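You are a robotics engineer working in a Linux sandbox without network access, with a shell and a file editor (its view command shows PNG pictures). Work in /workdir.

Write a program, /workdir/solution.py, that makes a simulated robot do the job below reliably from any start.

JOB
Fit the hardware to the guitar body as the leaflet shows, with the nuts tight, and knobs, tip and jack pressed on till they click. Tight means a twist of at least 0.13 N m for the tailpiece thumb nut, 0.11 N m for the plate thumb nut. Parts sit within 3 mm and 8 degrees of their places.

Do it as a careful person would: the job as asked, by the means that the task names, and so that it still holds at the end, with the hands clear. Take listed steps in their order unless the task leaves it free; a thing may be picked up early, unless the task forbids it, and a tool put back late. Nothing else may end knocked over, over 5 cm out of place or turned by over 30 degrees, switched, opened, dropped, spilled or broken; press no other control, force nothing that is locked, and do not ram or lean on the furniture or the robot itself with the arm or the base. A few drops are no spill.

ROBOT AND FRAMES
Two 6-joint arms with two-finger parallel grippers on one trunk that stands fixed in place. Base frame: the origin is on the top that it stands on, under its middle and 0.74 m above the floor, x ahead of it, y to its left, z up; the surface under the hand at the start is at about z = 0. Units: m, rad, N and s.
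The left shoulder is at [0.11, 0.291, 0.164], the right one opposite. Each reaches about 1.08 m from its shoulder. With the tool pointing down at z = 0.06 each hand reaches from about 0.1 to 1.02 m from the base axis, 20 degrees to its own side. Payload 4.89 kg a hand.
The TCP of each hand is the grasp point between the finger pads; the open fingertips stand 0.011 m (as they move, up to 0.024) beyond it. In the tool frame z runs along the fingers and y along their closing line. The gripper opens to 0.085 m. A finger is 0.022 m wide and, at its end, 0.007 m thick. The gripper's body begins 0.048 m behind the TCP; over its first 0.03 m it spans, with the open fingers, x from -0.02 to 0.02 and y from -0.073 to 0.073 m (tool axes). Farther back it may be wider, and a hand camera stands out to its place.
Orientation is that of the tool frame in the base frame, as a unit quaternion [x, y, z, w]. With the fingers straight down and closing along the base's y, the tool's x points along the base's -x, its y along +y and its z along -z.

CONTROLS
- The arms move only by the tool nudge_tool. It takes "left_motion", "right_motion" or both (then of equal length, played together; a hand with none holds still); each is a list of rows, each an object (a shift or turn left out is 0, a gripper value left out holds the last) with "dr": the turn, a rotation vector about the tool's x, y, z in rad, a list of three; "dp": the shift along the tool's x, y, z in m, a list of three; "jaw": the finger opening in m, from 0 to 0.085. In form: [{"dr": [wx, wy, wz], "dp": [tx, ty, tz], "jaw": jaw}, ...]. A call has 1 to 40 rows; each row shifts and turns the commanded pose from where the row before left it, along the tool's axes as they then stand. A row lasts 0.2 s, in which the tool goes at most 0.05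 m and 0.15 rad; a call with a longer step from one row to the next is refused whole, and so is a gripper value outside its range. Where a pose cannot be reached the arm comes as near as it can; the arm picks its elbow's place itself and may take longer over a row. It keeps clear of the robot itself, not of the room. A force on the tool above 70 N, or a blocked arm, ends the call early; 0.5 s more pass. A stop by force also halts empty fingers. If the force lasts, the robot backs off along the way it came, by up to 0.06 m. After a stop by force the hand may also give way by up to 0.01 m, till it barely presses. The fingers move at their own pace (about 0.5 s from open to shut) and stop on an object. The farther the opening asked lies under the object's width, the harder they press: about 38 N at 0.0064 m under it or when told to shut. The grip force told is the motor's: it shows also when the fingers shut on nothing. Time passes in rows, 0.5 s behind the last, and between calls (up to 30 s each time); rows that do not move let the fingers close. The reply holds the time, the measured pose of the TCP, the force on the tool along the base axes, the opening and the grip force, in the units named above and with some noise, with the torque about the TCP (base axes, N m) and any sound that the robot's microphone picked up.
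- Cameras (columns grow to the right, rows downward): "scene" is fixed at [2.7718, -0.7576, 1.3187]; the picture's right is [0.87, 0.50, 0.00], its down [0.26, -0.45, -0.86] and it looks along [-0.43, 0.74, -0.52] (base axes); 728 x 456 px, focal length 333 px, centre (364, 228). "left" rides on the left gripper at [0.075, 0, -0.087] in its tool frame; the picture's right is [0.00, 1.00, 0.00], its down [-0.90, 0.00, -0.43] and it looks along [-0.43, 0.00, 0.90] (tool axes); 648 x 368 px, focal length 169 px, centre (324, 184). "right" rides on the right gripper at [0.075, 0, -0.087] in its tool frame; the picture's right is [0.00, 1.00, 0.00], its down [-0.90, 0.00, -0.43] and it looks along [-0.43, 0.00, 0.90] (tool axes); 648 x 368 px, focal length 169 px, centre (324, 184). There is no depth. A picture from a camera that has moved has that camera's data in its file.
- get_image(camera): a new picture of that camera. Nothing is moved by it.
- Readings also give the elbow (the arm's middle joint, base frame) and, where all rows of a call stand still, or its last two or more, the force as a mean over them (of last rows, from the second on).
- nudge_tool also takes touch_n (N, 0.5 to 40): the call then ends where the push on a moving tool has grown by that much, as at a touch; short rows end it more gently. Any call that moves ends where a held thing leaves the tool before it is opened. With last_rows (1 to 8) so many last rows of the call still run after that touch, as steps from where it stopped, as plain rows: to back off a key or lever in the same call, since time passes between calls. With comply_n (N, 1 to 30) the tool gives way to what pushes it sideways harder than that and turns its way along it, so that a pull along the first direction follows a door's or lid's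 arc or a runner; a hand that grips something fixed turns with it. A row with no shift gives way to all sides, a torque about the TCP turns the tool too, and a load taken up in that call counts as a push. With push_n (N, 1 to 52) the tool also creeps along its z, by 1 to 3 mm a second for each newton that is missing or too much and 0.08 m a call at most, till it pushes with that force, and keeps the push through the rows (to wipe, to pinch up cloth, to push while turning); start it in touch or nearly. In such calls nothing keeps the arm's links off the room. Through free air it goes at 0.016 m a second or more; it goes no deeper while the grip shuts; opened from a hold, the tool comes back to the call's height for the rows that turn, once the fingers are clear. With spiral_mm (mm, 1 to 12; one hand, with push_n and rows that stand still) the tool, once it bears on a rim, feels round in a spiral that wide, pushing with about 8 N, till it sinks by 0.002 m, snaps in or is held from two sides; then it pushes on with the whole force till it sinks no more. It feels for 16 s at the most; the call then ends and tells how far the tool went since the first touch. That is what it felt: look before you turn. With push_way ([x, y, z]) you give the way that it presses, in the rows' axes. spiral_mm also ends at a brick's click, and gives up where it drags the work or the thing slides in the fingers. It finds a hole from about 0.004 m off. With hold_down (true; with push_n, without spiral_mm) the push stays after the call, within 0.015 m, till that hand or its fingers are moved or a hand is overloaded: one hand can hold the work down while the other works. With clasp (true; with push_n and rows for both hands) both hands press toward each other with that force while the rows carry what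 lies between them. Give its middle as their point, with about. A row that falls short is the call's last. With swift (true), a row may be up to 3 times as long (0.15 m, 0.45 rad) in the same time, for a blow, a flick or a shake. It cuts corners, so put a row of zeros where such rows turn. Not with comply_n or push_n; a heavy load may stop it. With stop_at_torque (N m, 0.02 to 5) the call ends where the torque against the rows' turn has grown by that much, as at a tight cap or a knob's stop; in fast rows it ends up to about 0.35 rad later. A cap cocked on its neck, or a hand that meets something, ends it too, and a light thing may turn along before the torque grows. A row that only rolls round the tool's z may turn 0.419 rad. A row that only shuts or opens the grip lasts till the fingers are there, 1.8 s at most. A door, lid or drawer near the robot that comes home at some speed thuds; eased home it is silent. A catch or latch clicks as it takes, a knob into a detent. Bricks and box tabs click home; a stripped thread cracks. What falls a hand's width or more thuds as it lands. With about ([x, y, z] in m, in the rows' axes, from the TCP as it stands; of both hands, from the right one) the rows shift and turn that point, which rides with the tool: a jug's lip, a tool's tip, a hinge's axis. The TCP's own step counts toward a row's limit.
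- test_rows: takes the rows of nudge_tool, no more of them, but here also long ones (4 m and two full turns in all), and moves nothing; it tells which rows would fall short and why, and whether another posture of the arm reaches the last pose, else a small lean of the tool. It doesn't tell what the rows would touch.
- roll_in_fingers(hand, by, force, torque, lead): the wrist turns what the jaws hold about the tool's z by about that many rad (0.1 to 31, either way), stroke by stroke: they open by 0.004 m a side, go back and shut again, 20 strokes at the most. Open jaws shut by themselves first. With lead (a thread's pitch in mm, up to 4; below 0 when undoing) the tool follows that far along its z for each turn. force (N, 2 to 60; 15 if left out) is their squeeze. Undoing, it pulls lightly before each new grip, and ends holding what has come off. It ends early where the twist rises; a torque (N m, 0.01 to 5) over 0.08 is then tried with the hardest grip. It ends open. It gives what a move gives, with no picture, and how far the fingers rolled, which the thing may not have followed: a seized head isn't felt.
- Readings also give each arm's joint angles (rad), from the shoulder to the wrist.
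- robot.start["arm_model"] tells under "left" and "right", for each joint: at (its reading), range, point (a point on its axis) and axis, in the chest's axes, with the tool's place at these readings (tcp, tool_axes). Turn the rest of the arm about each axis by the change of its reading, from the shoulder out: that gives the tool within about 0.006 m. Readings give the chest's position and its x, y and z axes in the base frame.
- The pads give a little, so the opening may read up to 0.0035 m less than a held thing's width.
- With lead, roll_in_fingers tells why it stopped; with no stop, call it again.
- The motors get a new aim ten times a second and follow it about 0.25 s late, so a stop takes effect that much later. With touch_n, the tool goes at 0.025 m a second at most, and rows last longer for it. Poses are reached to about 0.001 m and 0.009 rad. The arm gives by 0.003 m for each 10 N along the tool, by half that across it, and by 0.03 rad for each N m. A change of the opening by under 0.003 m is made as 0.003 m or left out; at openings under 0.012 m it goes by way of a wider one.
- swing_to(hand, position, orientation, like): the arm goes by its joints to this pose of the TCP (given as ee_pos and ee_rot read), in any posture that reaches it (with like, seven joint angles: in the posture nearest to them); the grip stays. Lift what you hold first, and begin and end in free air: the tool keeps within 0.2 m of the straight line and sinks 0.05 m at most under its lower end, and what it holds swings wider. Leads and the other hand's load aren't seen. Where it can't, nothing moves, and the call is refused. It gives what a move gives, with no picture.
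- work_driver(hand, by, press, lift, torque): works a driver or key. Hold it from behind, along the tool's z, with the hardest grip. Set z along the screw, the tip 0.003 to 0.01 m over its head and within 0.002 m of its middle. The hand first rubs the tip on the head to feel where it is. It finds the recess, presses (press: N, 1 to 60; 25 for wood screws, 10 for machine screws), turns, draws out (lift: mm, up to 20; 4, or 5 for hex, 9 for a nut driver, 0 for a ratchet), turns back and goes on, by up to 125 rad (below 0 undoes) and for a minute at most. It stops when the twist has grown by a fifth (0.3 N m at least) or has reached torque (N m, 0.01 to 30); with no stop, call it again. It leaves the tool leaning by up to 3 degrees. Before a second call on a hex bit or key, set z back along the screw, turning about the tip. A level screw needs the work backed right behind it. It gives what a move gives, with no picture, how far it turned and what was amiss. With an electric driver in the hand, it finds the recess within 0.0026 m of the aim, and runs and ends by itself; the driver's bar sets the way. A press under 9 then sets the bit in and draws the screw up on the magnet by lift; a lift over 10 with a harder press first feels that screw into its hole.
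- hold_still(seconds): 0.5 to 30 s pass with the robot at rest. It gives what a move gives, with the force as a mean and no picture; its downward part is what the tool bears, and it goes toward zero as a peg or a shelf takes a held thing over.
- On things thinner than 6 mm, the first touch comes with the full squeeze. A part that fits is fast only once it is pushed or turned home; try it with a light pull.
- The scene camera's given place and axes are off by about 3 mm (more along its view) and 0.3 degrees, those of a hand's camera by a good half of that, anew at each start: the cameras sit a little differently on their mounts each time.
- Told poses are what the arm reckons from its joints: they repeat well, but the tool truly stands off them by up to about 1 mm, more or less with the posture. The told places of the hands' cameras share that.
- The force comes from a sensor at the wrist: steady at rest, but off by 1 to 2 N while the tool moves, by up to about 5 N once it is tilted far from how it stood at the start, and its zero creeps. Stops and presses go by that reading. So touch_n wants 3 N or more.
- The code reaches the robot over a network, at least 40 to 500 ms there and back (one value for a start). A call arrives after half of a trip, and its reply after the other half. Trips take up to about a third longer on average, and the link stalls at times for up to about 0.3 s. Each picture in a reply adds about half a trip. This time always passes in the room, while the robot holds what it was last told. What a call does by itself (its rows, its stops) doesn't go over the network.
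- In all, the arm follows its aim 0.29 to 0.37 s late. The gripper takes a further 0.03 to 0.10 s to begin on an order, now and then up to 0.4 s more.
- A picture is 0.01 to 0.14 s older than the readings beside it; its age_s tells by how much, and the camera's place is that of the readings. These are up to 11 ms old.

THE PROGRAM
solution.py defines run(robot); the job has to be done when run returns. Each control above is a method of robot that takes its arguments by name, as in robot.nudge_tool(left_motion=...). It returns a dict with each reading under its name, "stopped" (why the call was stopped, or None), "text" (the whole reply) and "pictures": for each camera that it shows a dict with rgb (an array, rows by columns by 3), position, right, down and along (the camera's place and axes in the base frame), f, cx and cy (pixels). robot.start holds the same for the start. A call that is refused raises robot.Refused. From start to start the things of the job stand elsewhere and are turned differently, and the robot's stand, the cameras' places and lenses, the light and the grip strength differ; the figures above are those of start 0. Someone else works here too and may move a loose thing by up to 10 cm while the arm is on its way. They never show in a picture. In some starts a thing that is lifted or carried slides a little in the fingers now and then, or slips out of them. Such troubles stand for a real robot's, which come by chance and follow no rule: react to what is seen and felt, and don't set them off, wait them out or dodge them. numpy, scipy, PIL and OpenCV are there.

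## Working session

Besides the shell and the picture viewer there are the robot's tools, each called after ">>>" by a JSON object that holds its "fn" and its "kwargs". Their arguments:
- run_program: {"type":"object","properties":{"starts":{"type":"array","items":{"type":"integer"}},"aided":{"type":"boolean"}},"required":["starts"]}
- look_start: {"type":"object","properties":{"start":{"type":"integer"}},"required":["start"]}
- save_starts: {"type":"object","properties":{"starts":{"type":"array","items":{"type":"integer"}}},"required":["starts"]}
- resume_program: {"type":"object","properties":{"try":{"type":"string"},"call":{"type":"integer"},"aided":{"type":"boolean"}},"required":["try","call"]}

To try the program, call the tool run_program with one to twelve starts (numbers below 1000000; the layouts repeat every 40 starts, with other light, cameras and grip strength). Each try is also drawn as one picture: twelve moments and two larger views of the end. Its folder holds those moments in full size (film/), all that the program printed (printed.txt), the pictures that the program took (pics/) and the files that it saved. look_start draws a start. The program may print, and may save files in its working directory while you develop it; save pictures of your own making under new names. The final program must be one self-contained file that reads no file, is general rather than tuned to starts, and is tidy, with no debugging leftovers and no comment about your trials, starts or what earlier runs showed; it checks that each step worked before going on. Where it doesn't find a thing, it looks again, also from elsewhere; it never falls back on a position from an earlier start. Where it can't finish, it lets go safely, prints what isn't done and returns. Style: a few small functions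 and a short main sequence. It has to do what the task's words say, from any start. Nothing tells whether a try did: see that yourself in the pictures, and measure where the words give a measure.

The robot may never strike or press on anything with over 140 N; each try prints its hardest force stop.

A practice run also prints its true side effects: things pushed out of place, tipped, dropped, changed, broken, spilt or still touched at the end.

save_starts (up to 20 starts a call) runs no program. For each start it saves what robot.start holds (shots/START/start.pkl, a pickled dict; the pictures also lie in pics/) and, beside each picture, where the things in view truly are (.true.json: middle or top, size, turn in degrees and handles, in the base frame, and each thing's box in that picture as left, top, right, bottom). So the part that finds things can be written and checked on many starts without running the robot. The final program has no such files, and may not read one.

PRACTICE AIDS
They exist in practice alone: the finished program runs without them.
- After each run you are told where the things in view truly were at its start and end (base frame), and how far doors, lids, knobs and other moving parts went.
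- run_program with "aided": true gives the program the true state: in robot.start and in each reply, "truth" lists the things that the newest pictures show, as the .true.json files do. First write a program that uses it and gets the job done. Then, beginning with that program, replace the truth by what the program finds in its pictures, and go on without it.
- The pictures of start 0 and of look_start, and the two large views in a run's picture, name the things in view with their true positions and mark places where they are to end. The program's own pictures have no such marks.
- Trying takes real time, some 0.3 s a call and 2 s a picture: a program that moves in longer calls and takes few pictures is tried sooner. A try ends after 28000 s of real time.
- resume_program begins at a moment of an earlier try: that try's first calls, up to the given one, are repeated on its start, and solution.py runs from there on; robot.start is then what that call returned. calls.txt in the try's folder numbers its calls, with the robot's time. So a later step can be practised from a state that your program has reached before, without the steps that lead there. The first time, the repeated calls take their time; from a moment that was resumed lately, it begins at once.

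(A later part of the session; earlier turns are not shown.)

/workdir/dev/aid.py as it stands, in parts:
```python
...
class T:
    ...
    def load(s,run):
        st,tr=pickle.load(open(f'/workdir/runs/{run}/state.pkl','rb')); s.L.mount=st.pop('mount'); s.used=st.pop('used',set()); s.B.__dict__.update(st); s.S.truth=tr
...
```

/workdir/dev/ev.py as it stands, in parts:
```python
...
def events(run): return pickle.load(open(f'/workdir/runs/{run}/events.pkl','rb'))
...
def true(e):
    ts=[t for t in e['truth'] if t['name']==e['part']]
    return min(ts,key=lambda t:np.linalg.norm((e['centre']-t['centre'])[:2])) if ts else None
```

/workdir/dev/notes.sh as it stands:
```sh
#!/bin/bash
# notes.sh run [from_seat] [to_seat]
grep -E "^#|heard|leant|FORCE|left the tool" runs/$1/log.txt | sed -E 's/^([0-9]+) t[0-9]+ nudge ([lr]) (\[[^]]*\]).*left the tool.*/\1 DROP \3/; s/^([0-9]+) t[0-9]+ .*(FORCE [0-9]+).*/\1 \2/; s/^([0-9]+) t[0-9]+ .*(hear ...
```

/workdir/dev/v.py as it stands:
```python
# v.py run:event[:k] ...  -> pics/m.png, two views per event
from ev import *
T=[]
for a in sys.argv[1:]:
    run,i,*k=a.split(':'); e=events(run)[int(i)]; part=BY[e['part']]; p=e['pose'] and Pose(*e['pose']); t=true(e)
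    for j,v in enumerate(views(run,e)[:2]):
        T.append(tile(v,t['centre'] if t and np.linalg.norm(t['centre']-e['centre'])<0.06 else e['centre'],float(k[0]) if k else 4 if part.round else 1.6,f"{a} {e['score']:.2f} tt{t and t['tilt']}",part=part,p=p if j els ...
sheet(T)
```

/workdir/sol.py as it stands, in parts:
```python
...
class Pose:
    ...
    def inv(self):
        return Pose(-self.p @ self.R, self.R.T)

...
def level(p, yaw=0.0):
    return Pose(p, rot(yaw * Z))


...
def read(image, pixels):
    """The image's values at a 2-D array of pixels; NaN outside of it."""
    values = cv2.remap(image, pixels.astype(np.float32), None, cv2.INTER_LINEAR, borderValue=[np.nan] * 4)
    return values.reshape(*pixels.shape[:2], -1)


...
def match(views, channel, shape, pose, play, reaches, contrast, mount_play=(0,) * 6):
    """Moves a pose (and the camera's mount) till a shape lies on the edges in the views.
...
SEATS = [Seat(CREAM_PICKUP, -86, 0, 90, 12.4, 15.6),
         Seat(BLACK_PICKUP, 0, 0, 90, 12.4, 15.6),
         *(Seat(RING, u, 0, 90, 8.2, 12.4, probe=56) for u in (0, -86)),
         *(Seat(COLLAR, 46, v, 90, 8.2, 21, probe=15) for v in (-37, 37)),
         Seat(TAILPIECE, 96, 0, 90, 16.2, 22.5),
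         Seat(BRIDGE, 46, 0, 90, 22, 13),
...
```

View /workdir/pics/m.png

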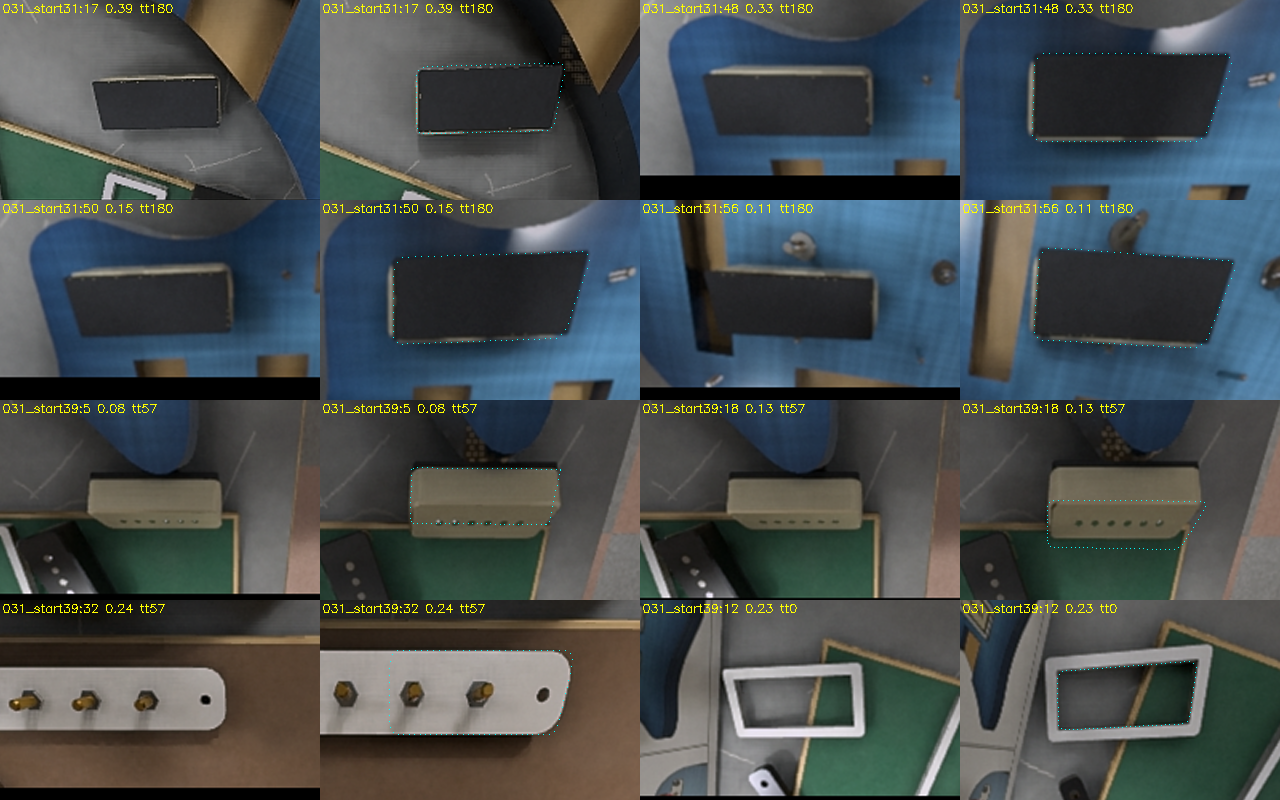

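```bash
cd /workdir; bash dev/notes.sh 031_start1 10 10 | cut -c1-2600; echo; bash dev/notes.sh 031_start22 14 14 | cut -c1-4200; echo;  bash dev/notes.sh 031_start32 9 9 | cut -c1-2500
```

```text
===== 10 barrel jack t1651|623 sight 14 +---------|627 see 37 0.38 /0.15 [456 -58 -33] tilt 180 [0.7 0.9 0.5] e[1 2 -0] tt180|631 see 38 0.11 /0.06 [257 -82 -37] tilt 56 [0.4 0.9 1.3] e[30 -197 -4] tt180|635 see 39 0.08 /0.08 [258 -23 -33] tilt 60 [0.4 0.7 0.8] e[-30 -197 -0] tt180|639 see 40 0.12 /0.05 [250 22 -16] tilt 54 [0.4 0.8 2.5] e[-75 -206 17] tt180|643 see 41 0.07 /0.05 [259 -108 -24] tilt 90 [0.3 0.9 0.5] e[56 -194 8] tt180|647 see 42 0.07 /0.06 [253 -41 -28] tilt 56 [0.3 0.8 2.7] e[-12 -202 5] tt180|651 see 43 0.09 /0.06 [321 -119 -36] tilt 27 [0.5 0.4 2] e[65 -132 -4] tt180|655 see 44 0.11 /0.05 [375 -60 -37] tilt 26 [0.5 0.4 2.7] e[5 -79 -4] tt180|659 see 45 0.04 /0.04 [268 43 -25] tilt 75 [0.2 0.9 0.5] e[-96 -188 7] tt180|663 see 46 0.04 /0.03 [253 46 -26] tilt 42 [0.4 0.8 0] e[-99 -204 7] tt180|665 touch 0.1|667 pick l 20.7 at [-2 0 7]|668 DROP [635.7 632.6 121.8]|668 TROUBLE a part slipped from the fingers [636 633 120]|669 heard: thud, thud'|674 see 47 0.04 /0.11 [440 -44 -9] tilt 180 [0.2 1 0.5] |684 sight 15 ----------|688 see 48 0.09 /0.07 [377 -61 -37] tilt 26 [0.5 0.5 2.4] |692 see 49 0.07 /0.06 [324 -115 -34] tilt 175 [0.5 0.4 0.5] |696 see 50 0.04 /0.03 [572 61 -24] tilt 90 [0.2 0.8 0.5] |700 see 51 0.01 /0.00 [580 -123 -35] tilt 68 [0.2 0.7 0] |704 see 52 0.01 /0.01 [591 -135 -25] tilt 75 [0.1 0.8 0.1] |708 see 53 0.03 /0.03 [573 49 -24] tilt 90 [0.2 0.7 0.5] |712 see 54 0.06 /0.07 [423 -101 -33] tilt 0 [0.3 0.8 0.6] |716 see 55 0.03 /0.03 [551 11 -24] tilt 71 [0.2 1 0.1] |720 see 56 0.05 /0.04 [263 23 -25] tilt 75 [0.3 0.8 0.5] |724 see 57 0.05 /0.11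 [421 -18 -33] tilt 0 [0.2 0.8 1] |724 sight 16 ----------|728 see 58 0.08 /0.04 [261 -66 -25] tilt 56 [0.3 0.9 0.6] |732 see 59 0.07 /0.07 [253 -38 -14] tilt 39 [0.4 0.8 0.7] |736 see 60 0.06 /0.05 [247 14 -24] tilt 98 [0.3 0.8 0.5] |740 see 61 0.05 /0.04 [261 -106 -24] tilt 180 [0.3 0.9 0.5] |744 see 62 0.05 /0.05 [250 -41 -14] tilt 55 [0.3 0.8 1.4] |748 see 63 0.06 /0.05 [324 -115 -33] tilt 180 [0.4 0.4 0.5] |752 see 64 0.07 /0.08 [378 -57 -33] tilt 180 [0.4 0.4 0.5] |756 see 65 0.05 /0.05 [251 48 -24] tilt 180 [0.3 0.8 0.5] |760 see 66 0.04 /0.04 [253 46 -26] tilt 43 [0.4 0.8 0] |764 see 67 0.06 /0.11 [211 123 -36] tilt 96 [0.3 1 0.5] |776 sight 17 ----------|780 see 68 0.10 /0.05 [262 -67 -25] tilt 56 [0.3 0.9 0.9] |784 see 69 0.04 /0.07 [254 -21 -31] tilt 151 [0.3 0.8 0.5] |788 see 70 0.08 /0.06 [255 24 -27] tilt 57 [0.3 0.8 2] |792 see 71 0.07 /0.08 [324 -115 -33] tilt 180 [0.4 0.4 0.5] |796 see 72 0.04 /0.04 [258 -109 -33] tilt 180 [0.2 0.8 0.5] |800 see 73 0.05 /0.04 [251 4

===== 14 switch tip t2616|883 sight 17 -|887 see 52 0.54 /0.44 [384 -38 -29] tilt 90 e[0 -1 -0] tt90|891 see 53 0.77 /0.75 [384 -37 -29] tilt 90 e[0 -1 -0] tt90|893 touch -0.1|895 pick l 11.6 at [2 0 4]|896 DROP [637.1 537.8 120.3]|896 TROUBLE a part slipped from the fingers [637 538 120]|902 see 54 0.00 /0.00 [290 -15 76] tilt 28 0 |912 sight 18 -|916 see 55 0.66 /0.64 [222 51 -36] tilt 87 |920 see 56 0.79 /0.69 [222 51 -36] tilt 92 e[-1 -0 1] tt90|922 touch 4.6|923 TROUBLE the fingers did not close on a part |929 see 57 0.66 /0.59 [222 51 -35] tilt 90 |933 see 58 0.73 /0.65 [222 52 -36] tilt 91 e[-1 -0 1] tt90|935 touch 1.5|937 pick l 16.8 at [4 8 -0]|939 touch 4.0|941 relaid|945 see 59 0.55 /0.44 [171 4 7] tilt 88 |949 see 60 0.76 /0.67 [171 5 6] tilt 90 e[-1 -1 -1] tt90|951 touch -0.6|953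 pick l 11.6 at [2 -0 4]|955 touch 1.3|957 relaid|961 see 61 0.69 /0.28 [172 5 8] tilt 0 |963 measure 0.92|965 touch 0.4|967 pick l 12.0 at [0 0 -4]|969 check 0.65 [0.5 -0.9]|977 touch 2.9|978 touch 0.5|980 landed|984 touch 9.0|989 touch 9.1|990 push 12 [-0.1 0.1 -0.5] |991 not home|995 see 62 0.48 /0.30 [23 93 21] tilt 0 e[1 -3 -3] tt34|997 measure 0.76|999 touch 1.6|1001 pick l 11.6 at [0 0 -4] h0.06|1003 check 0.65 [-0 -5.2]|1005 check 0.89 [-0.1 -4.2]|1005 body moved [-0.1 -4.2] 0.86|1006 DROP [532.1 273.6 121.5]|1006 TROUBLE a part slipped from the fingers [532 274 121]|1012 touch -3.2|1013 not home|1017 see 63 0.53 /0.45 [11 65 7] tilt 80 e[-0 -1 1] tt90|1021 see 64 0.71 /0.50 [11 65 7] tilt 86 e[-0 -2 0] tt90|1023 touch -1.1|1025 dragged [-12 -46 0]|1029 see 65 0.00 /0.00 [-35 77 7] tilt 86 0 e[-12 -49 0] tt90|1039 sight 19 +|1043 see 66 0.58 /0.42 [12 65 7] tilt 82 e[-0 -1 0] tt90|1047 see 67 0.67 /0.54 [12 65 6] tilt 90 e[-0 -2 -1] tt90|1049 touch 0.9|1051 pick l 16.8 at [4 0 0] h5.03|1053 touch 0.8|1055 relaid|1059 see 68 0.65 /0.65 [170 4 7] tilt 87 |1063 see 69 0.92 /0.70 [170 4 7] tilt 88 e[0 -1 0] tt90|1065 touch -0.6|1067 pick l 12.0 at [4 0 0]|1069 touch -0.9|1071 relaid|1075 see 70 0.60 /0.51 [-79 87 6] tilt 82 e[0 -2 -0] tt90|1079 see 71 0.78 /0.71 [-77 88 6] tilt 90 e[-0 -0 -1] tt90|1081 touch -1.0|1083 pick l 11.6 at [2 0 4]|1085 touch -0.8|1087 relaid|1091 see 72 0.69 /0.22 [172 5 8] tilt 0 |1093 measure 0.92|1095 touch -0.2|1097 pick l 11.6 at [0 0 -4]|1099 check 0.65 [-0 -0.9]|1103 touch 3.1|1104 touch 0.2|1106 landed|1110 touch 9.0|1115 touch 9.1|1116 push 12 [0.6 -0.2 -0.9] |1117 not home|1121 see 73 0.41 /0.26 [21 100 21] tilt 0 [0.7 1 0.5] e[-1 -3 -3] tt35|1131 sight 20 +|1135 see 74 0.46 /0.21 [22 100 21] tilt 0 e[-1 -3 -3] tt35|1137 measure 0.84|1139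 touch 1.1|1141 pick l 12.0 at [0 0 -4] h0.08|1143 check 0.65 [1.8 -4.4]|1145 check 0.9 [1.2 -3.5]|1145 body moved [1.2 -3.5] 0.77|1149 touch 1.6|1150 touch 1.6|1152 landed|1156 touch -5.8|1157 not home|1161 see 75 0.00 /0.00 [28 97 22] tilt 0 0 e[33 -20 16] tt90|1171 sight 21 +|1175 see 76 0.62 /0.49 [47 131 6] tilt 90 e[-0 -1 -1] tt90|1179 see 77 0.77 /0.62 [46 131 6] tilt 82 e[-1 -1 -0] tt90|1181 touch -1.2|1183 pick l 11.6 at [2 0 4]|1185 touch 1.9|1187 relaid|1191 see 78 0.69 /0.24 [173 5 8] tilt 0 |1193 measure 0.92|1195 touch -0.8|1197 pick l 11.6 at [0 0 -4]|1199 check 0.67 [0.3 -0.8]|1203 touch 2.7|1204 touch 0.8|1206 landed|1210 touch 9.1|1215 touch 9.0|1216 push 12 [1.1 -0.4 -0.5] |1217 not home|1221 see 79 0.47 /0.24 [21 100 21] tilt 0 e[-1 -3 -3] tt34|1223 measure 0.92|1225 touch 1.2|1227 pick l 11.6 at [0 0 -4] h0.07|1229 check 0.65 [2.5 -5.6]|1231 check 0.95 [2.5 -4.7]|1231 body moved [2.5 -4.7] 0.82|1239 touch 3.7|1240 touch 3.6|1241 spiral 10 [-0.5 -1.7 -4.8] found|1243 landed|1247 touch 9.2|1252 touch 9.2|1253 push 12 [0.7 -0.4 -0.6] |1254 not home|1258 see 80 0.42 /0.19 [21 97 21] tilt 0 [0.7 0.9 0.5] e[0 -3 -3] tt33|1268 sight 22 +

===== 9 tailpiece thumb nut t1349|586 sight 14 +----|590 see 31 1.19 /0.23 [403 -84 -29] tilt 0 e[-1 1 -1] tt0|592 measure 0.91|594 touch -0.9|596 pick l 17.7 at [0 0 -2]|597 DROP [617 441.9 120.1]|597 TROUBLE a part slipped from the fingers [617 442 120]|603 see 32 0.13 /0.06 [205 -21 9] tilt 77 [0.5 0.6 2.1] e[-25 -15 44] tt148|607 see 33 0.08 /0.05 [221 -12 -36] tilt 57 [0.5 0.8 0] e[-34 1 -2] tt148|617 sight 15 -----|621 see 34 0.15 /0.08 [342 19 -34] tilt 11 [0.7 0.4 4.2] e[-65 122 1] tt148|625 see 35 0.11 /0.24 [39 39 31] tilt 83 [0.4 0.7 2.1] e[-81 -57 10] tt0|629 see 36 0.04 /0.10 [93 43 25] tilt 90 [0.3 0.4 0.5] e[-84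 -3 4] tt0|633 see 37 0.07 /0.05 [253 -84 -29] tilt 94 [0.3 0.8 0.5] e[38 34 6] tt148|637 see 38 0.11 /0.11 [269 -50 -27] tilt 89 [0.4 0.9 0.5] e[5 50 8] tt148|637 sight 16 -----|641 see 39 0.41 /0.17 [392 100 -19] tilt 2 [0.7 0.9 6.6] e[-146 172 16] tt148|641 see 40 1.10 /0.16 [391 100 -24] tilt 0 e[-1 1 -1] tt0|645 see 41 0.14 /0.12 [263 -53 -28] tilt 55 [0.5 0.9 0.4] e[7 44 7] tt148|649 see 42 0.05 /0.04 [269 -51 -27] tilt 96 [0.3 0.9 0.2] e[5 50 8] tt148|653 see 43 0.07 /0.07 [255 -83 -23] tilt 84 [0.4 0.7 0.5] e[37 35 12] tt148|657 see 44 0.11 /0.09 [265 7 -27] tilt 55 [0.4 0.7 1.3] e[-52 45 8] tt148|661 see 45 0.09 /0.08 [432 -78 -30] tilt 91 [0.4 0.9 0.5] e[32 213 4] tt148|673 sight 17 -+---|677 see 46 0.34 /0.14 [392 100 -18] tilt 2 [0.6 0.9 6.3] e[-146 172 16] tt148|677 see 47 1.18 /0.14 [391 100 -24] tilt 0 e[-1 1 -1] tt0|681 see 48 0.12 /0.08 [222 -44 -34] tilt 90 [0.5 0.6 0.5] e[-1 2 0] tt148|685 see 49 0.09 /0.09 [274 7 -34] tilt 90 [0.3 0.8 3.9] e[-52 55 0] tt148|689 see 50 0.12 /0.12 [263 -53 -28] tilt 54 [0.4 0.9 0.3] e[7 44 7] tt148|693 see 51 0.06 /0.05 [270 -50 -25] tilt 90 [0.3 0.9 0.1] e[5 50 9] tt148|697 see 52 0.10 /0.07 [253 -84 -28] tilt 88 [0.4 0.8 0.5] e[38 34 6] tt148|711 sight 18 -----|715 see 53 0.06 /0.10 [-0 32 27] tilt 92 [0.3 0.9 0.5] e[-74 -96 6] tt0|719 see 54 0.04 /0.26 [47 41 17] tilt 90 [0.4 0.8 0.5] e[-82 -49 -4] tt0|723 see 55 0.05 /0.11 [5 -31 17] tilt 90 [0.3 0.8 0.5] e[-10 -91 -4] tt0|733 leaflet [182 20] -> [184 119]|738 see 56 0.08 /0.07 [-106 -135 -25] tilt 90 [0.3 0.9 0.5] e[94 -201 -47] tt0|742 see 57 0.10 /0.10 [-107 -134 -34] tilt 90 [0.4 0.9 0.5] e[93 -202 -56] tt0|753 leaflet [184 119] -> [182 20]|767 sight 19 -----|771 see 58 0.48 /0.25 [392 100 -18] tilt 6 e[-146 171 16] tt148|771 see 59 1.18 /0.14 [392 99 -24] tilt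 0 e[-1 0 -1] tt0|775 see 60 0.11 /0.09 [575 214 -28] tilt 98 [0.4
```

```bash
cd /workdir; for r in runs/031_start*; do echo $r forced $(grep -c "FORCED" $r/log.txt) all $(grep -c "left the tool" $r/log.txt) slipmsg $(grep -c "slipped" $r/log.txt) drags $(grep -c dragged $r/log.txt) $(grep "=====" $r/log.txt | sed -E 's/.* t([0-9]+)$/\1/' | awk '{if(NR>1)printf "%d ",$1-p; p=$1}'); done; bash dev/notes.sh 031_start22 11 13 | cut -c1-1800; bash dev/notes.sh 031_start39 10 10 | cut -c1-2500
```

```text
runs/031_start1 forced 7 all 7 slipmsg 7 drags 1 96 92 112 124 69 52 87 481 223 221 601 135 237 238 83 120 78
runs/031_start15 forced 4 all 5 slipmsg 5 drags 1 133 96 99 179 104 49 85 87 229 219 71 95 271 579 116 88 49
runs/031_start17 forced 5 all 7 slipmsg 7 drags 0 118 179 142 109 87 64 161 522 230 237 218 75 248 254 126 63 62
runs/031_start22 forced 10 all 11 slipmsg 11 drags 1 112 96 281 111 74 56 150 94 468 234 282 69 227 232 801 87 90
runs/031_start25 forced 3 all 3 slipmsg 3 drags 1 213 91 95 288 65 54 136 186 218 212 69 67 228 228 121 73 74
runs/031_start30 forced 3 all 3 slipmsg 3 drags 0 99 94 97 102 60 53 91 113 251 230 117 69 219 229 130 121 75
runs/031_start31 forced 4 all 5 slipmsg 5 drags 0 803 82 234 418
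runs/031_start32 forced 9 all 13 slipmsg 12 drags 0 104 103 267 95 156 123 90 95 218 398 232 65 296 237 177 79 82
runs/031_start33 forced 3 all 3 slipmsg 3 drags 0 110 85 94 110 57 52 136 87 221 233 81 65 261 242 202 82 89
runs/031_start36 forced 2 all 2 slipmsg 2 drags 1 109 90 103 104 72 60 85 363 234 237 182 73 234 247 116 50 306
runs/031_start39 forced 5 all 8 slipmsg 8 drags 0 801 127 137 173 53 51 86 105 247 216 504
runs/031_start5 forced 7 all 7 slipmsg 7 drags 1 234 120 103 125 67 55 86 224 242 320 289 176 249 234 130 81 176
===== 11 control plate t2088|773 sight 14 ++-+-|777 see 49 1.10 /0.54 [267 -3 -19] tilt 0 e[0 -1 0] tt0|779 measure 0.9|781 touch -0.3|783 pick l 34.0 at [0 0 -7]|785 check 0.38 [0.3 -1.1]|787 check 0.94 [0.1 0]|790 touch 3.3|791 touch 3.3|793 landed|797 touch -0.2|800 touch -0.1|801 HOME
===== 12 plate thumb nut t2157|801 sight 15 ++---|805 see 50 0.68 /0.34 [293 -137 -33] tilt 12 e[1 -0 -3] tt0|807 measure 0.94|809 touch -1.0|811 pick l 15.6 at [0 0 -2]|813 check 0.8 [0.7 -0.1]|816 touch 0.2|818 landed|822 touch 4.5|825 touch -0.9|840 touch -0.1|841 HOME
===== 13 plate thumb nut t2384|841 sight 16 +----|845 see 51 0.57 /0.35 [331 -28 -31] tilt 18 e[-1 -1 -1] tt0|847 measure 0.94|849 touch -0.7|851 pick l 16.0 at [0 0 -2]|853 check 0.7 [0.3 -1]|858 touch -0.1|860 landed|864 touch 4.7|867 touch -0.2|882 touch -0.1|883 HOME
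===== 10 barrel jack t2092|915 sight 24 -+--------|919 see 86 0.00 /0.00 [349 -13 -33] tilt 0 0 |923 see 87 0.57 /0.14 [429 154 -35] tilt 75 e[-1 -1 -0] tt75|927 see 88 0.54 /0.11 [429 154 -35] tilt 75 e[-1 -0 -1] tt75|929 touch 1.0|931 pick l 19.2 at [6 -0 2]|933 touch 1.6|935 relaid|939 see 89 1.11 /0.17 [171 6 10] tilt 0 e[-0 -1 -1] tt0|941 measure 0.95|943 touch -0.4|945 pick l 19.6 at [0 0 3]|947 check 0.38 [0.3 -0.1]|949 check 0.64 [0.1 -0.4]|958 touch 3.4|959 touch 0.5|961 landed|969 touch 5.8|982 TROUBLE the guitar body could not be measured |994 TROUBLE the guitar body could not be measured |1012 TROUBLE the guitar body could not be measured |1030 touch 5.5|1043 TROUBLE the guitar body could not be measured |1055 TROUBLE the guitar body could not be measured |1067 TROUBLE the guitar body could not be measured |1089 TROUBLE the guitar body could not be measured |1101 TROUBLE the guitar body could not be measured |1113 TROUBLE the guitar body could not be measured |1125 TROUBLE the guitar body could not be measured |1135 touch 5.7|1148 TROUBLE the guitar body could not be measured |1160 TROUBLE the guitar body could not be measured |1172 TROUBLE the guitar body could not be measured |1184 TROUBLE the guitar body could not be measured |1196 TROUBLE the guitar body could not be measured |1218 TROUBLE the guitar body could not be measured |1236 TROUBLE the guitar body could not be measured |1248 TROUBLE the guitar body could not be measured |1260 TROUBLE the guitar body could not be measured |1278 touch 5.7|1291 TROUBLE the guitar body could not be measured |1303 TROUBLE the guitar body could not be measured |1315 TROUBLE the guitar body could not be measured |1327 TROUBLE the guitar body could not be measured |1327 TROUBLE the barrel jack could not be found or fitted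 
```

```bash
cd /workdir/dev; python3 v.py 031_start22:62:3 031_start22:79:3 031_start32:33 031_start32:48 
```

```text
(no output)
```

View /workdir/pics/m.png

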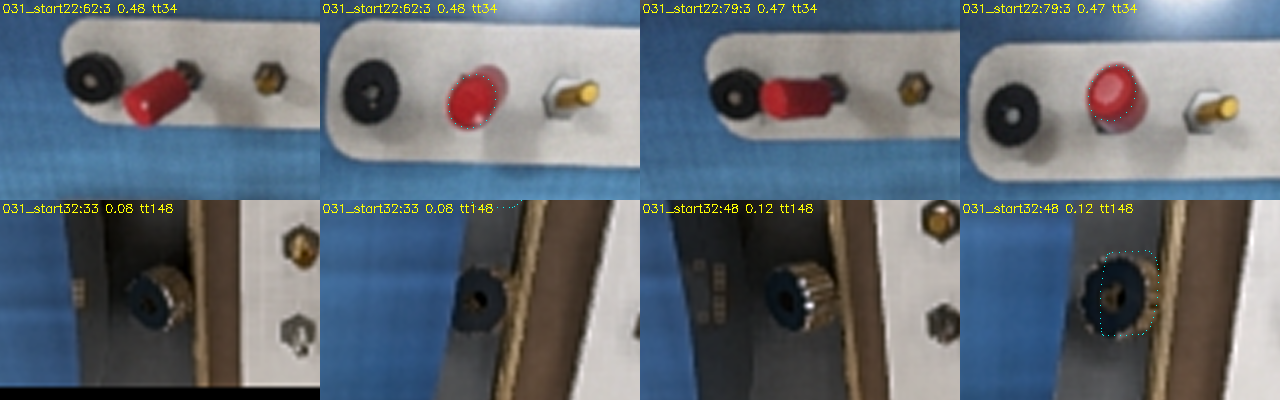

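```bash
cd /workdir; for r in runs/03[01]_start* runs/029_start*; do r=$(basename $r); echo -n "$r: "; bash dev/notes.sh $r 14 14 | tr '|' '\n' | grep -E "touch|landed|spiral|HOME|not home|push|pick|check" | awk '/pick/{s=""} {$1=""; s=s"|"$0} /HOME|not home/{print s; s=""}' | head -2 | cut -c1-230; done; sed -n '/^96[1-9] /,/^992 /p' runs/031_start22/log.txt | grep -v picture | cut -c1-170
```

```text
030_start1: | pick l 11.5 at [0 0 -4]| check 0.66 [0.4 -1.1]| touch 4.1| spiral 10 [-1.5 -0.3 -6.2] found| landed| touch 4.8| touch 4.7| push 15 [0.3 0.2 -1.2]| push 25 [-0.3 -0.2 -4.7]| touch -0.3| HOME
030_start12: | pick l 12.0 at [0 0 -4]| check 0.65 [-0.1 0.2]| touch 4.5| spiral 10 [-0.2 2.8 -6.3] found| landed| touch 4.6| touch 4.5| push 15 [0.2 -0.1 -1.3]| push 25 [0.2 0.1 -4.1]| touch -0.3| HOME
030_start15: 030_start17: | pick l 12.0 at [0 0 -4]| touch -4.2| not home
| pick l 12.0 at [0 0 -4]| check 0.64 [0.1 -0.9]| touch 4.6| spiral 10 [-1.6 1.5 -6.9] found| landed| touch 4.0| touch 4.0| push 15 [0.4 0.1 -4.4]| touch -0.3| HOME
030_start25: 030_start31: | pick l 12.1 at [0 0 -4]| check 0.63 [0 -0.7]| touch 4.8| spiral 10 [-0.8 1.6 -6.1] found| landed| touch 4.8| touch 4.9| push 15 [0.5 -0.1 -1.4]| push 25 [-0.1 -0.1 -4.4]| touch -0.2| HOME
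030_start33: 030_start36: | pick l 11.6 at [0 0 -4]| check 0.62 [-0.1 -1.1]| touch 4.4| spiral 10 [-1.1 -0.5 -5.7] found| landed| touch 5.3| touch 5.0| push 15 [0.6 0.1 -1.1]| push 25 [0 0.1 -0.9]| push 35 [-0.1 -0.5 -3.9]| touch -0.3| HOME
030_start39: 030_start5: | pick l 12.0 at [0 0 -4]| check 0.66 [-0.2 1.4]| touch 5.0| spiral 10 [-1.6 3.1 -6.1] found| landed| touch 5.4| touch 5.4| push 15 [0.2 -0.1 -0.9]| push 25 [0.3 -0.2 -1]| push 35 [-0.3 0.3 -4.1]| touch 0.0| HOME
031_start1: | pick l 11.8 at [0 0 -4]| check 0.64 [-0.1 -1.3]| touch 4.2| spiral 10 [-0.3 0.4 -5.4] found| landed| touch 4.6| touch 4.7| push 15 [0.2 0.1 -1.1]| push 25 [0 -0.3 -4.9]| touch -0.5| HOME
031_start15: | pick l 12.0 at [0 0 -4]| check 0.65 [-0.8 -0.1]| touch 4.6| spiral 10 [-0.9 2.4 -6.1] found| landed| touch 5.0| touch 5.1| push 15 [0.6 -0.5 -1.6]| push 25 [-0.2 0.1 -4.3]| touch -0.3| HOME
031_start17: | pick l 12.0 at [0 0 -4]| check 0.65 [0.3 -1.1]| touch 4.7| spiral 10 [-0.4 2.2 -6.9] found| landed| touch 4.2| touch 4.3| push 15 [0.2 0.1 -5]| touch -0.4| HOME
031_start22: | pick l 12.0 at [0 0 -4]| check 0.65 [0.5 -0.9]| touch 2.9| touch 0.5| landed| touch 9.0| touch 9.1| push 12 [-0.1 0.1 -0.5]| not home
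| pick l 11.6 at [0 0 -4] h0.06| check 0.65 [-0 -5.2]| check 0.89 [-0.1 -4.2]| touch -3.2| not home
031_start25: | pick l 11.5 at [0 0 -4]| check 0.65 [0.5 -0.6]| touch 0.8| landed| touch 7.1| touch 6.7| push 12 [0.6 -0.1 -2.2]| touch 4.9| push 15 [0.4 -0.3 -0.9]| push 25 [0 0.3 -4.4]| touch -0.3| HOME
031_start30: | pick l 11.7 at [0 0 -4]| check 0.67 [-0.6 -0.2]| touch 4.5| spiral 10 [-0.4 2.2 -6] found| landed| touch 5.6| touch 5.8| push 15 [0.4 -0.5 -1.4]| push 25 [0.1 0.3 -5.2]| touch -0.2| HOME
031_start31: 031_start32: | pick l 12.0 at [0 0 -4]| check 0.66 [0.1 -0.3]| touch -0.7| landed| touch 5.6| touch 5.4| push 15 [-0.1 0.1 -5.8]| touch -0.2| HOME
031_start33: | pick l 11.6 at [0 0 -4]| check 0.67 [-0.1 -0.4]| touch 4.5| spiral 10 [0.1 -1.9 -5.9] found| landed| touch 4.9| touch 4.9| push 15 [0.6 0 -1.2]| push 25 [-0.1 0.1 -4.5]| touch -0.2| HOME
031_start36: | pick l 12.0 at [0 0 -4]| check 0.62 [-0.1 -0.9]| touch 1.0| touch 0.7| landed| touch 6.8| touch 6.9| push 15 [0.3 0.2 -2.6]| push 25 [0.2 -0.2 -0.9]| push 35 [-0.2 -0.3 -4.2]| touch -0.3| HOME
031_start39: 031_start5: | pick l 11.6 at [0 0 -4] h0.16| check 0.67 [0.3 0.3]| touch 4.9| spiral 10 [-1.2 1.8 -5.7] found| landed| touch 5.7| touch 5.5| push 15 [0.7 0.1 -0.7]| push 25 [0.1 -0.1 -0.8]| push 35 [-0.2 0.1 -0.9]| push 45 [0.1 -0.3 -3.9]| to
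029_start0: | pick l 12.0 at [0 0 -4]| check 0.91 [-0.2 0.9]| touch 1.4| touch 0.6| landed| touch 6.9| touch 6.8| push 15 [0.8 0.2 -2.3]| push 25 [0.1 0.1 -1.5]| push 35 [-0.1 -0.2 -4.2]| touch -0.3| HOME
029_start1: 029_start10: | pick l 12.1 at [0 0 -4]| check 0.79 [0.4 -1.3]| touch -0.7| landed| touch 5.5| touch 5.2| push 15 [0.4 0.3 -1.6]| push 25 [0.1 -0.2 -4.2]| touch -0.1| HOME
029_start14: | pick l 11.9 at [0 0 -4]| check 0.88 [0.1 0]| touch 4.7| spiral 10 [-0.1 2.8 -6] found| landed| touch 4.7| touch 4.8| push 15 [0.7 0 -0.6]| push 25 [-0.3 0 -5.1]| touch -0.3| HOME
029_start19: | pick l 11.9 at [0 0 -4]| check 0.88 [0 -0.3]| touch 4.5| spiral 10 [-0.5 2.8 -6.2] found| landed| touch 5.5| touch 5.3| push 15 [0.4 0.2 -0.9]| push 25 [0 -0.2 -1]| push 35 [0 0.1 -4.5]| touch -0.2| HOME
029_start25: | pick l 12.0 at [0 0 -4]| check 0.88 [0.5 -0.6]| touch 0.9| landed| touch 7.2| touch 6.7| push 12 [0.6 -0.1 -2.1]| touch 5.0| push 15 [0.8 0.2 -1]| push 25 [-0.3 -0.2 -4.5]| touch 0.1| HOME
029_start38: | pick l 11.6 at [0 0 -4]| check 0.91 [0.3 0.6]| touch 0.2| landed| touch 6.6| touch 6.4| push 15 [0.9 0.1 -2.6]| push 25 [0 0.1 -4.6]| touch -0.3| HOME
029_start5: | pick l 12.0 at [0 0 -4]| check 0.91 [-0.5 0.1]| touch 4.7| spiral 10 [-0.8 2.6 -5.6] found| landed| touch 5.7| touch 5.7| push 15 [0.9 0.1 -1]| push 25 [-0.5 -0.1 -1.6]| push 35 [0 -0.2 -3.7]| touch 0.0| HOME
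# 961 see 61 0.69 /0.28 [172.   5.   8.] tilt 0  
962 t2781 nudge l [689.3 421.3 124.9] 0.1 f [ 0.4  0.4 -0.4] w84.8 g0   
# 963 measure 0.92
964 t2783 nudge l [614.3 420.4 100.4] -0.3 f [-0.2  0.7 -0.4] w21.6 g0   
965 t2788 nudge l [614.4 420.3  72.7] -0.3 f [ 0.1  0.1 -0.5] w21.6 g0 {'touch_n': 5}  
# 965 touch 0.4
966 t2789 nudge l [614.4 420.3  72.7] -0.3 f [ 0.1 -0.1 -0.2] w12.0 g34   
967 t2791 nudge l [614.6 420.1  88.2] -0.3 f [-0.1  0.4 -0.8] w12.0 g33 {'touch_n': 12}  
# 967 pick l 12.0 at [ 0.  0. -4.]
968 t2795 nudge l [521.  277.9 120.2] 89.4 f [ 0.1  0.9 -0.7] w12.0 g34   
# 969 check 0.65 [ 0.5 -0.9]
970 t2797 nudge l [521.1 278.  100.5] 89.1 f [ 0.   0.2 -0.1] w12.0 g33   
971 t2798 nudge l [519.9 277.4 100.8] 89.1 f [ 0.3  0.6 -0.3] w12.0 g34   
972 t2800 nudge l [519.9 277.4 100.5] 89.1 f [-0.7  0.9 -0.3] w12.0 g33   
973 t2801 nudge l [520.8 277.9 100.3] 89.1 f [ 0.5  0.4 -0.8] w12.0 g34   
974 t2802 nudge l [520.7 277.9 100.4] 89.1 f [ 0.2  0.3 -0.5] w12.0 g34   
975 t2804 nudge l [520.8 277.9 100.4] 89.1 f [ 0.2  0.6 -0.5] w12.0 g33   
976 t2805 nudge l [520.2 277.6 100.3] 89.1 f [ 0.   0.2 -0.7] w12.0 g34   
977 t2808 nudge l [520.1 278.   89.6] 89.1 f [-0.1  1.  -0.4] w12.0 g34 {'touch_n': 5} TOUCH r10 
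# 977 touch 2.9
978 t2810 nudge l [520.4 278.3  87.2] 89.2 f [-0.6  1.2  0.5] w12.0 g34 {'touch_n': 10} TOUCH r4 
# 978 touch 0.5
979 t2811 nudge l [521.  277.5  87.3] 89.2 f [ 0.3  0.4 -1. ] w20.0 g0   
980 t2813 nudge l [520.3 277.2 127. ] 89.2 f [ 0.4  0.9 -0.9] w20.0 g0   
# 980 landed
981 t2816 nudge l [672.6 286.4 133. ] -1.5 f [ 0.4  0.6 -0.7] w85.2 g0   
983 t2820 nudge l [520.3 276.7 117.6] 89.5 f [ 0.3  0.1 -0.9] w0.0 g29   
984 t2824 nudge l [521.8 276.8 101.4] 89.4 f [0.2 0.  0.1] w0.0 g29 {'touch_n': 5} TOUCH r14 
# 984 touch 9.0
985 t2825 nudge l [521.2 277.  141.7] 89.4 f [-0.4  0.2 -1. ] w0.0 g30   
986 t2828 nudge l [672.1 286.5 132.1] -1.0 f [ 0.2  0.8 -0.1] w85.2 g0   
988 t2832 nudge l [519.7 277.3 116.7] 89.0 f [ 0.7  0.5 -0.5] w0.0 g28   
989 t2836 nudge l [521.  277.2 101.5] 89.0 f [ 0.  -0.1  1. ] w0.0 g28 {'touch_n': 5} TOUCH r14 
# 989 touch 9.1
990 t2838 nudge l [520.9 277.3 101. ] 89.0 [-0.2 -0.7] f [ 0.6 -1.  11.5] w0.0 g28 {'push_n': 12}  
# 990 push 12 [-0.1  0.1 -0.5] 
991 t2840 nudge l [520.2 276.9 135.9] 89.0 f [ 0.1  0.2 -0.9] w0.0 g29   
# 991 not home
992 t2843 nudge l [560.3 327.7 124.6] 0.1 f [-0.2  0.7 -0.6] w85.2 g0   
```

```bash
cd /workdir/dev; cat > t25.py <<'E'
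from ev import *
rows={}
for r in sorted(glob.glob('/workdir/runs/0[23][019]_start*/events.pkl')):
    run=r.split('/')[-2]
    if int(run[:3])<29: continue
    seen={}
    for e in events(run):
        B=Pose(*e['body'])
        for t in e['truth']:
            for k,s in enumerate(SEATS[:e['fitted']]):
                if s.part.name==t['name']:
                    d=(B.inv()@np.array(t['centre'])-s.home.p)*1e3
                    if np.linalg.norm(d)<6 and t['tilt']%180<4: seen.setdefault(k,[]).append(d)
    for k,v in seen.items(): rows.setdefault(k,[]).append(np.median(v,axis=0))
for k in sorted(rows): a=np.array(rows[k]); print(k,SEATS[k].part.name,len(a),a.mean(0).round(1),a.std(0).round(1))
E
python3 t25.py; python3 - <<'E'
import pickle
e=pickle.load(open('/workdir/runs/031_start22/events.pkl','rb'))[79]
for t in e['truth']: print(t['name'],t['centre'],t.get('size'),t.get('tilt'),[k for k in t if k not in('name','centre','size','tilt','box','turn')])
E
```

```text
0 cream pickup 27 [ 0.2 -0.   0.1] [1.  1.3 0. ]
1 black pickup 30 [-0.2 -0.   0.1] [1.1 0.8 0. ]
2 pickup ring 29 [-1.1 -0.3  0.3] [1.2 1.1 0. ]
3 pickup ring 28 [ 0.2 -0.   0.3] [1.  1.4 0. ]
4 bridge collar 29 [0.2 0.1 0.3] [0.7 0.7 0. ]
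5 bridge collar 28 [-0.   0.2  0.3] [0.8 1.  0. ]
6 tailpiece 29 [ 0.2  0.2 -0.2] [0.8 0.9 0. ]
7 guitar bridge 24 [0.1 0.1 0.5] [0.9 1.  0. ]
8 tailpiece thumb nut 27 [ 0.4  0.4 -0.5] [1.  0.9 0. ]
9 tailpiece thumb nut 20 [ 0.3  0.4 -0.5] [1.  0.9 0. ]
10 barrel jack 21 [ 0.7  0.7 -0.4] [0.9 0.9 0. ]
11 control plate 23 [0.1 0.4 0.5] [1.1 0.9 0. ]
12 plate thumb nut 19 [-0.1  0.4 -0.3] [1.3 0.7 0. ]
13 plate thumb nut 23 [-0.   0.7 -0.3] [1.2 1.  0. ]
14 switch tip 9 [1.1 0.2 0.1] [1.2 0.6 0. ]
15 guitar knob 14 [0.1 0.5 0.4] [1.1 0.7 0. ]
16 guitar knob 10 [ 0.5 -0.   0.4] [0.8 0.6 0. ]
bare guitar body [0.618, 0.215, 0.034] [0.454, 0.332, 0.069] 0 ['yaw', 'foot_top_z']
cream pickup [0.619, 0.154, 0.042] [0.035, 0.086, 0.028] 0 ['yaw', 'foot_top_z']
pickup ring [0.618, 0.239, 0.048] [0.05, 0.101, 0.008] 0 ['yaw', 'foot_top_z']
black pickup [0.618, 0.24, 0.042] [0.035, 0.086, 0.028] 0 ['yaw', 'foot_top_z']
pickup ring [0.619, 0.154, 0.048] [0.05, 0.101, 0.008] 0 ['yaw', 'foot_top_z']
guitar bridge [0.617, 0.286, 0.059] [0.014, 0.092, 0.014] 0 ['yaw', 'foot_top_z']
tailpiece [0.617, 0.336, 0.053] [0.018, 0.106, 0.013] 0 ['yaw', 'foot_top_z']
control plate [0.52, 0.314, 0.048] [0.174, 0.034, 0.03] 0 ['yaw', 'foot_top_z']
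tailpiece thumb nut [0.658, 0.337, 0.065] [0.019, 0.019, 0.011] 0 ['yaw', 'foot_top_z']
tailpiece thumb nut [0.576, 0.335, 0.065] [0.019, 0.019, 0.011] 0 ['yaw', 'foot_top_z']
barrel jack [0.691, 0.392, 0.042] [0.021, 0.021, 0.021] 0 ['yaw', 'foot_top_z']
plate thumb nut [0.519, 0.391, 0.051] [0.016, 0.016, 0.01] 0 ['yaw', 'foot_top_z']
plate thumb nut [0.521, 0.239, 0.051] [0.016, 0.016, 0.01] 0 ['yaw', 'foot_top_z']
guitar knob [0.615, 0.596, 0.018] [0.02, 0.02, 0.017] 0 ['yaw', 'foot_top_z']
switch tip [0.519, 0.263, 0.067] [0.012, 0.012, 0.017] 34 ['yaw', 'foot_top_z']
brown parts board [0.625, 0.578, 0.005] [0.19, 0.33, 0.009] 0 ['yaw', 'foot_top_z']
```

```bash
cd /workdir/dev; cat > t26.py <<'E'
from ev import *
D=[];K=[];N=[]
for r in sorted(glob.glob('/workdir/runs/0[23][0189]_start*/pics/*.true.json'))[:0]: pass
import itertools
for r in sorted(glob.glob('/workdir/runs/0[23][019]_start*/events.pkl')):
    run=r.split('/')[-2]
    if int(run[:3])<29: continue
    got=set()
    for e in events(run):
        if e['fitted']<15: continue
        T={}
        for t in e['truth']: T.setdefault(t['name'],[]).append(t)
        if 'control plate' in T and 'switch tip' in T and T['switch tip'][0]['centre'][2]<0.0615:
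            P=level(T['control plate'][0]['centre'],Pose(*e['body']).yaw); d=tuple(((P.inv()@np.array(T['switch tip'][0]['centre']))*1e3).round(1))
            if d not in got and abs(d[0]+48)<5: got.add(d); D.append(d); print(run,np.array(d),[((P.inv()@np.array(k['centre']))*1e3).round(1)[:2] for k in T.get('guitar knob',[])+T.get('plate thumb nut',[]) if k['centre'][2]>0.045])
print(np.mean(D,0),np.std(D,0),len(D))
E
python3 t26.py; ls /workdir/runs/031_start22/pics | wc -l;  ls /workdir/runs/031_start22/pics | tail -4
```

```text
029_start25 [-47.   -0.5  12. ] [array([12. , -0.4]), array([44. , -0.4]), array([-20. ,  -0.4]), array([-76. ,   0.4]), array([76.1,  0.6])]
029_start5 [-47.   -0.9  12. ] [array([-20. ,  -0.5]), array([77. ,  0.2]), array([-75. ,  -0.2])]
029_start5 [-47.   -0.6  12. ] [array([-20. ,  -0.4]), array([12. , -0.4]), array([76.1,  0.7]), array([-75. ,   0.3])]
029_start5 [-47.   -0.4  12. ] [array([44. , -0.5]), array([-20. ,  -0.3]), array([12. , -0.4]), array([76.1,  0.4])]
030_start12 [-47.    0.2  12. ] [array([12. ,  0.4]), array([-20. ,  -0.1]), array([-77.1,   0.6]), array([75.2,  1.5])]
030_start5 [-47.    0.7  12. ] [array([-76. ,   0.2]), array([76. , -0.2])]
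030_start5 [-47.    0.8  12. ] [array([-20. ,   0.4]), array([12. , -0.2]), array([-76. ,   0.3]), array([76. , -0.3])]
031_start1 [-47.  -1.  12.] [array([-20. ,  -0.6]), array([12. , -0.3]), array([-76. ,  -0.4]), array([76. ,  0.4])]
031_start17 [-47.   -0.6  12. ] [array([-20. ,  -0.2]), array([12. ,  0.1]), array([75. ,  0.9]), array([-77. ,   0.1])]
031_start17 [-47.   -0.5  12. ] [array([-20. ,  -0.2]), array([12. ,  0.1]), array([75. ,  0.8]), array([-77. ,   0.1])]
031_start32 [-47.    0.1  12. ] [array([12., -0.]), array([-20.,   0.]), array([76. , -0.1]), array([-76. ,  -0.9])]
031_start36 [-47.    0.3  12. ] [array([-20. ,   0.7]), array([-10.9, -73.2]), array([-76. ,  -0.2]), array([76. ,  1.2])]
031_start36 [-47.    0.2  12. ] [array([-20. ,   0.7]), array([25.1, -6.6]), array([-76. ,  -0.2]), array([76. ,  1.2])]
031_start5 [-47.    0.1  12. ] [array([-20.,   0.]), array([-76. ,   0.2]), array([76. , -0.2])]
[-47.    -0.15  12.  ] [0.     0.5474 0.    ] 14
780
997_left.json
997_left.png
999_left.json
999_left.png
```

```bash
cd /workdir; cat > dev/nat.py <<'E'
import glob,re,sys
for f in sorted(g for p in sys.argv[1:] for g in glob.glob(f'/workdir/runs/{p}*/log.txt')):
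    L=open(f).read().split('\n'); part=''; tp=0; picks=0; out=[]; t=0
    for i,l in enumerate(L):
        if '=====' in l: part=' '.join(l.split()[4:-1])
        m=re.match(r'\d+ t(\d+) ',l)
        if m: t0,t=t,int(m[1])
        if re.match(r'# \d+ pick',l): tp=t; picks+=1; pi=i
        if 'left the tool' in l and 'FORCED' not in l and m:
            tt=next((re.search(r'tt(\d+)',x)[1] for x in L[i:] if re.search(r'see \d+ (0\.[2-9]|1\.).*e\[\s*-?\d\.\s+-?\d\.\s.*tt\d+',x)),'?')
            row=re.search(r'row (\d+)',l)
            out.append(f"{part[-8:]} +{t-tp}s r{row and row[1]} z{re.search(r'\[[^]]*?([\d.]+)\s*\]',l)[1]} tt{tt}")
    print(f.split('/')[-2],picks,out)
E
python3 dev/nat.py 028 029 030 031 | grep -v '\[\]'; python3 dev/nat.py 028 029 030 031 | grep -c '\[\]'
```

```text
028_start0 0 ['kup ring +359s r3 z99.6 tt?', 'kup ring +499s r7 z68.2 tt?', 'kup ring +629s r3 z80.1 tt?', 'kup ring +630s r1 z115.3 tt?']
028_start10 0 ['m pickup +115s r6 z125. tt?', 'k pickup +247s r2 z70.2 tt?', 'kup ring +430s r6 z200.4 tt?']
028_start25 0 ['kup ring +402s r5 z120.1 tt?']
029_start0 25 ['kup ring +5s r3 z86.7 tt0', 'ailpiece +2s r5 z120.4 tt0']
029_start19 29 ['e collar +3s r10 z120.1 tt0', 'tar knob +2s r5 z119.7 tt0']
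029_start25 68 ['r bridge +1s r4 z120.5 tt78', 'r bridge +4s r14 z95.3 tt90', 'r bridge +27s r5 z85.3 tt90']
029_start38 29 ['kup ring +3s r12 z119.6 tt12', 'humb nut +1s r4 z119.5 tt0']
030_start1 61 ['tar knob +31s r1 z122. tt90']
030_start12 34 ['m pickup +134s r5 z66.1 tt0']
030_start15 45 ['humb nut +2s r6 z119.9 tt180', 'ol plate +9s r5 z128.4 tt?']
030_start17 53 ['kup ring +3s r8 z120.6 tt0', 'r bridge +3s r6 z120.5 tt0', 'r bridge +39s r5 z85.1 tt0', 'humb nut +623s r1 z36.3 tt75', 'humb nut +624s r1 z74.7 tt75']
030_start25 23 ['ailpiece +8s r2 z104.6 tt11']
030_start31 48 ['humb nut +73s r1 z85.2 tt90']
030_start36 47 ['humb nut +60s r1 z74.4 tt90', 'humb nut +307s r1 z74.2 tt90']
030_start39 58 ['kup ring +3s r12 z120.5 tt0', 'r bridge +47s r1 z55.5 tt0']
031_start15 33 ['humb nut +2s r5 z119.6 tt0']
031_start17 38 ['k pickup +2s r5 z119.8 tt0', 'r bridge +2s r6 z119.8 tt90']
031_start22 54 ['kup ring +2s r5 z119.5 tt0']
031_start31 13 ['m pickup +1s r4 z120.1 tt180']
031_start32 38 ['kup ring +2s r6 z120. tt0', 'kup ring +2s r7 z92.6 tt0', 'kup ring +44s r5 z85.2 tt14', 'rel jack +1s r6 z120.6 tt75']
031_start39 25 ['m pickup +2s r8 z119.6 tt0', 'm pickup +2s r6 z120.1 tt0', 'ol plate +10s r12 z120.3 tt?']
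15
```

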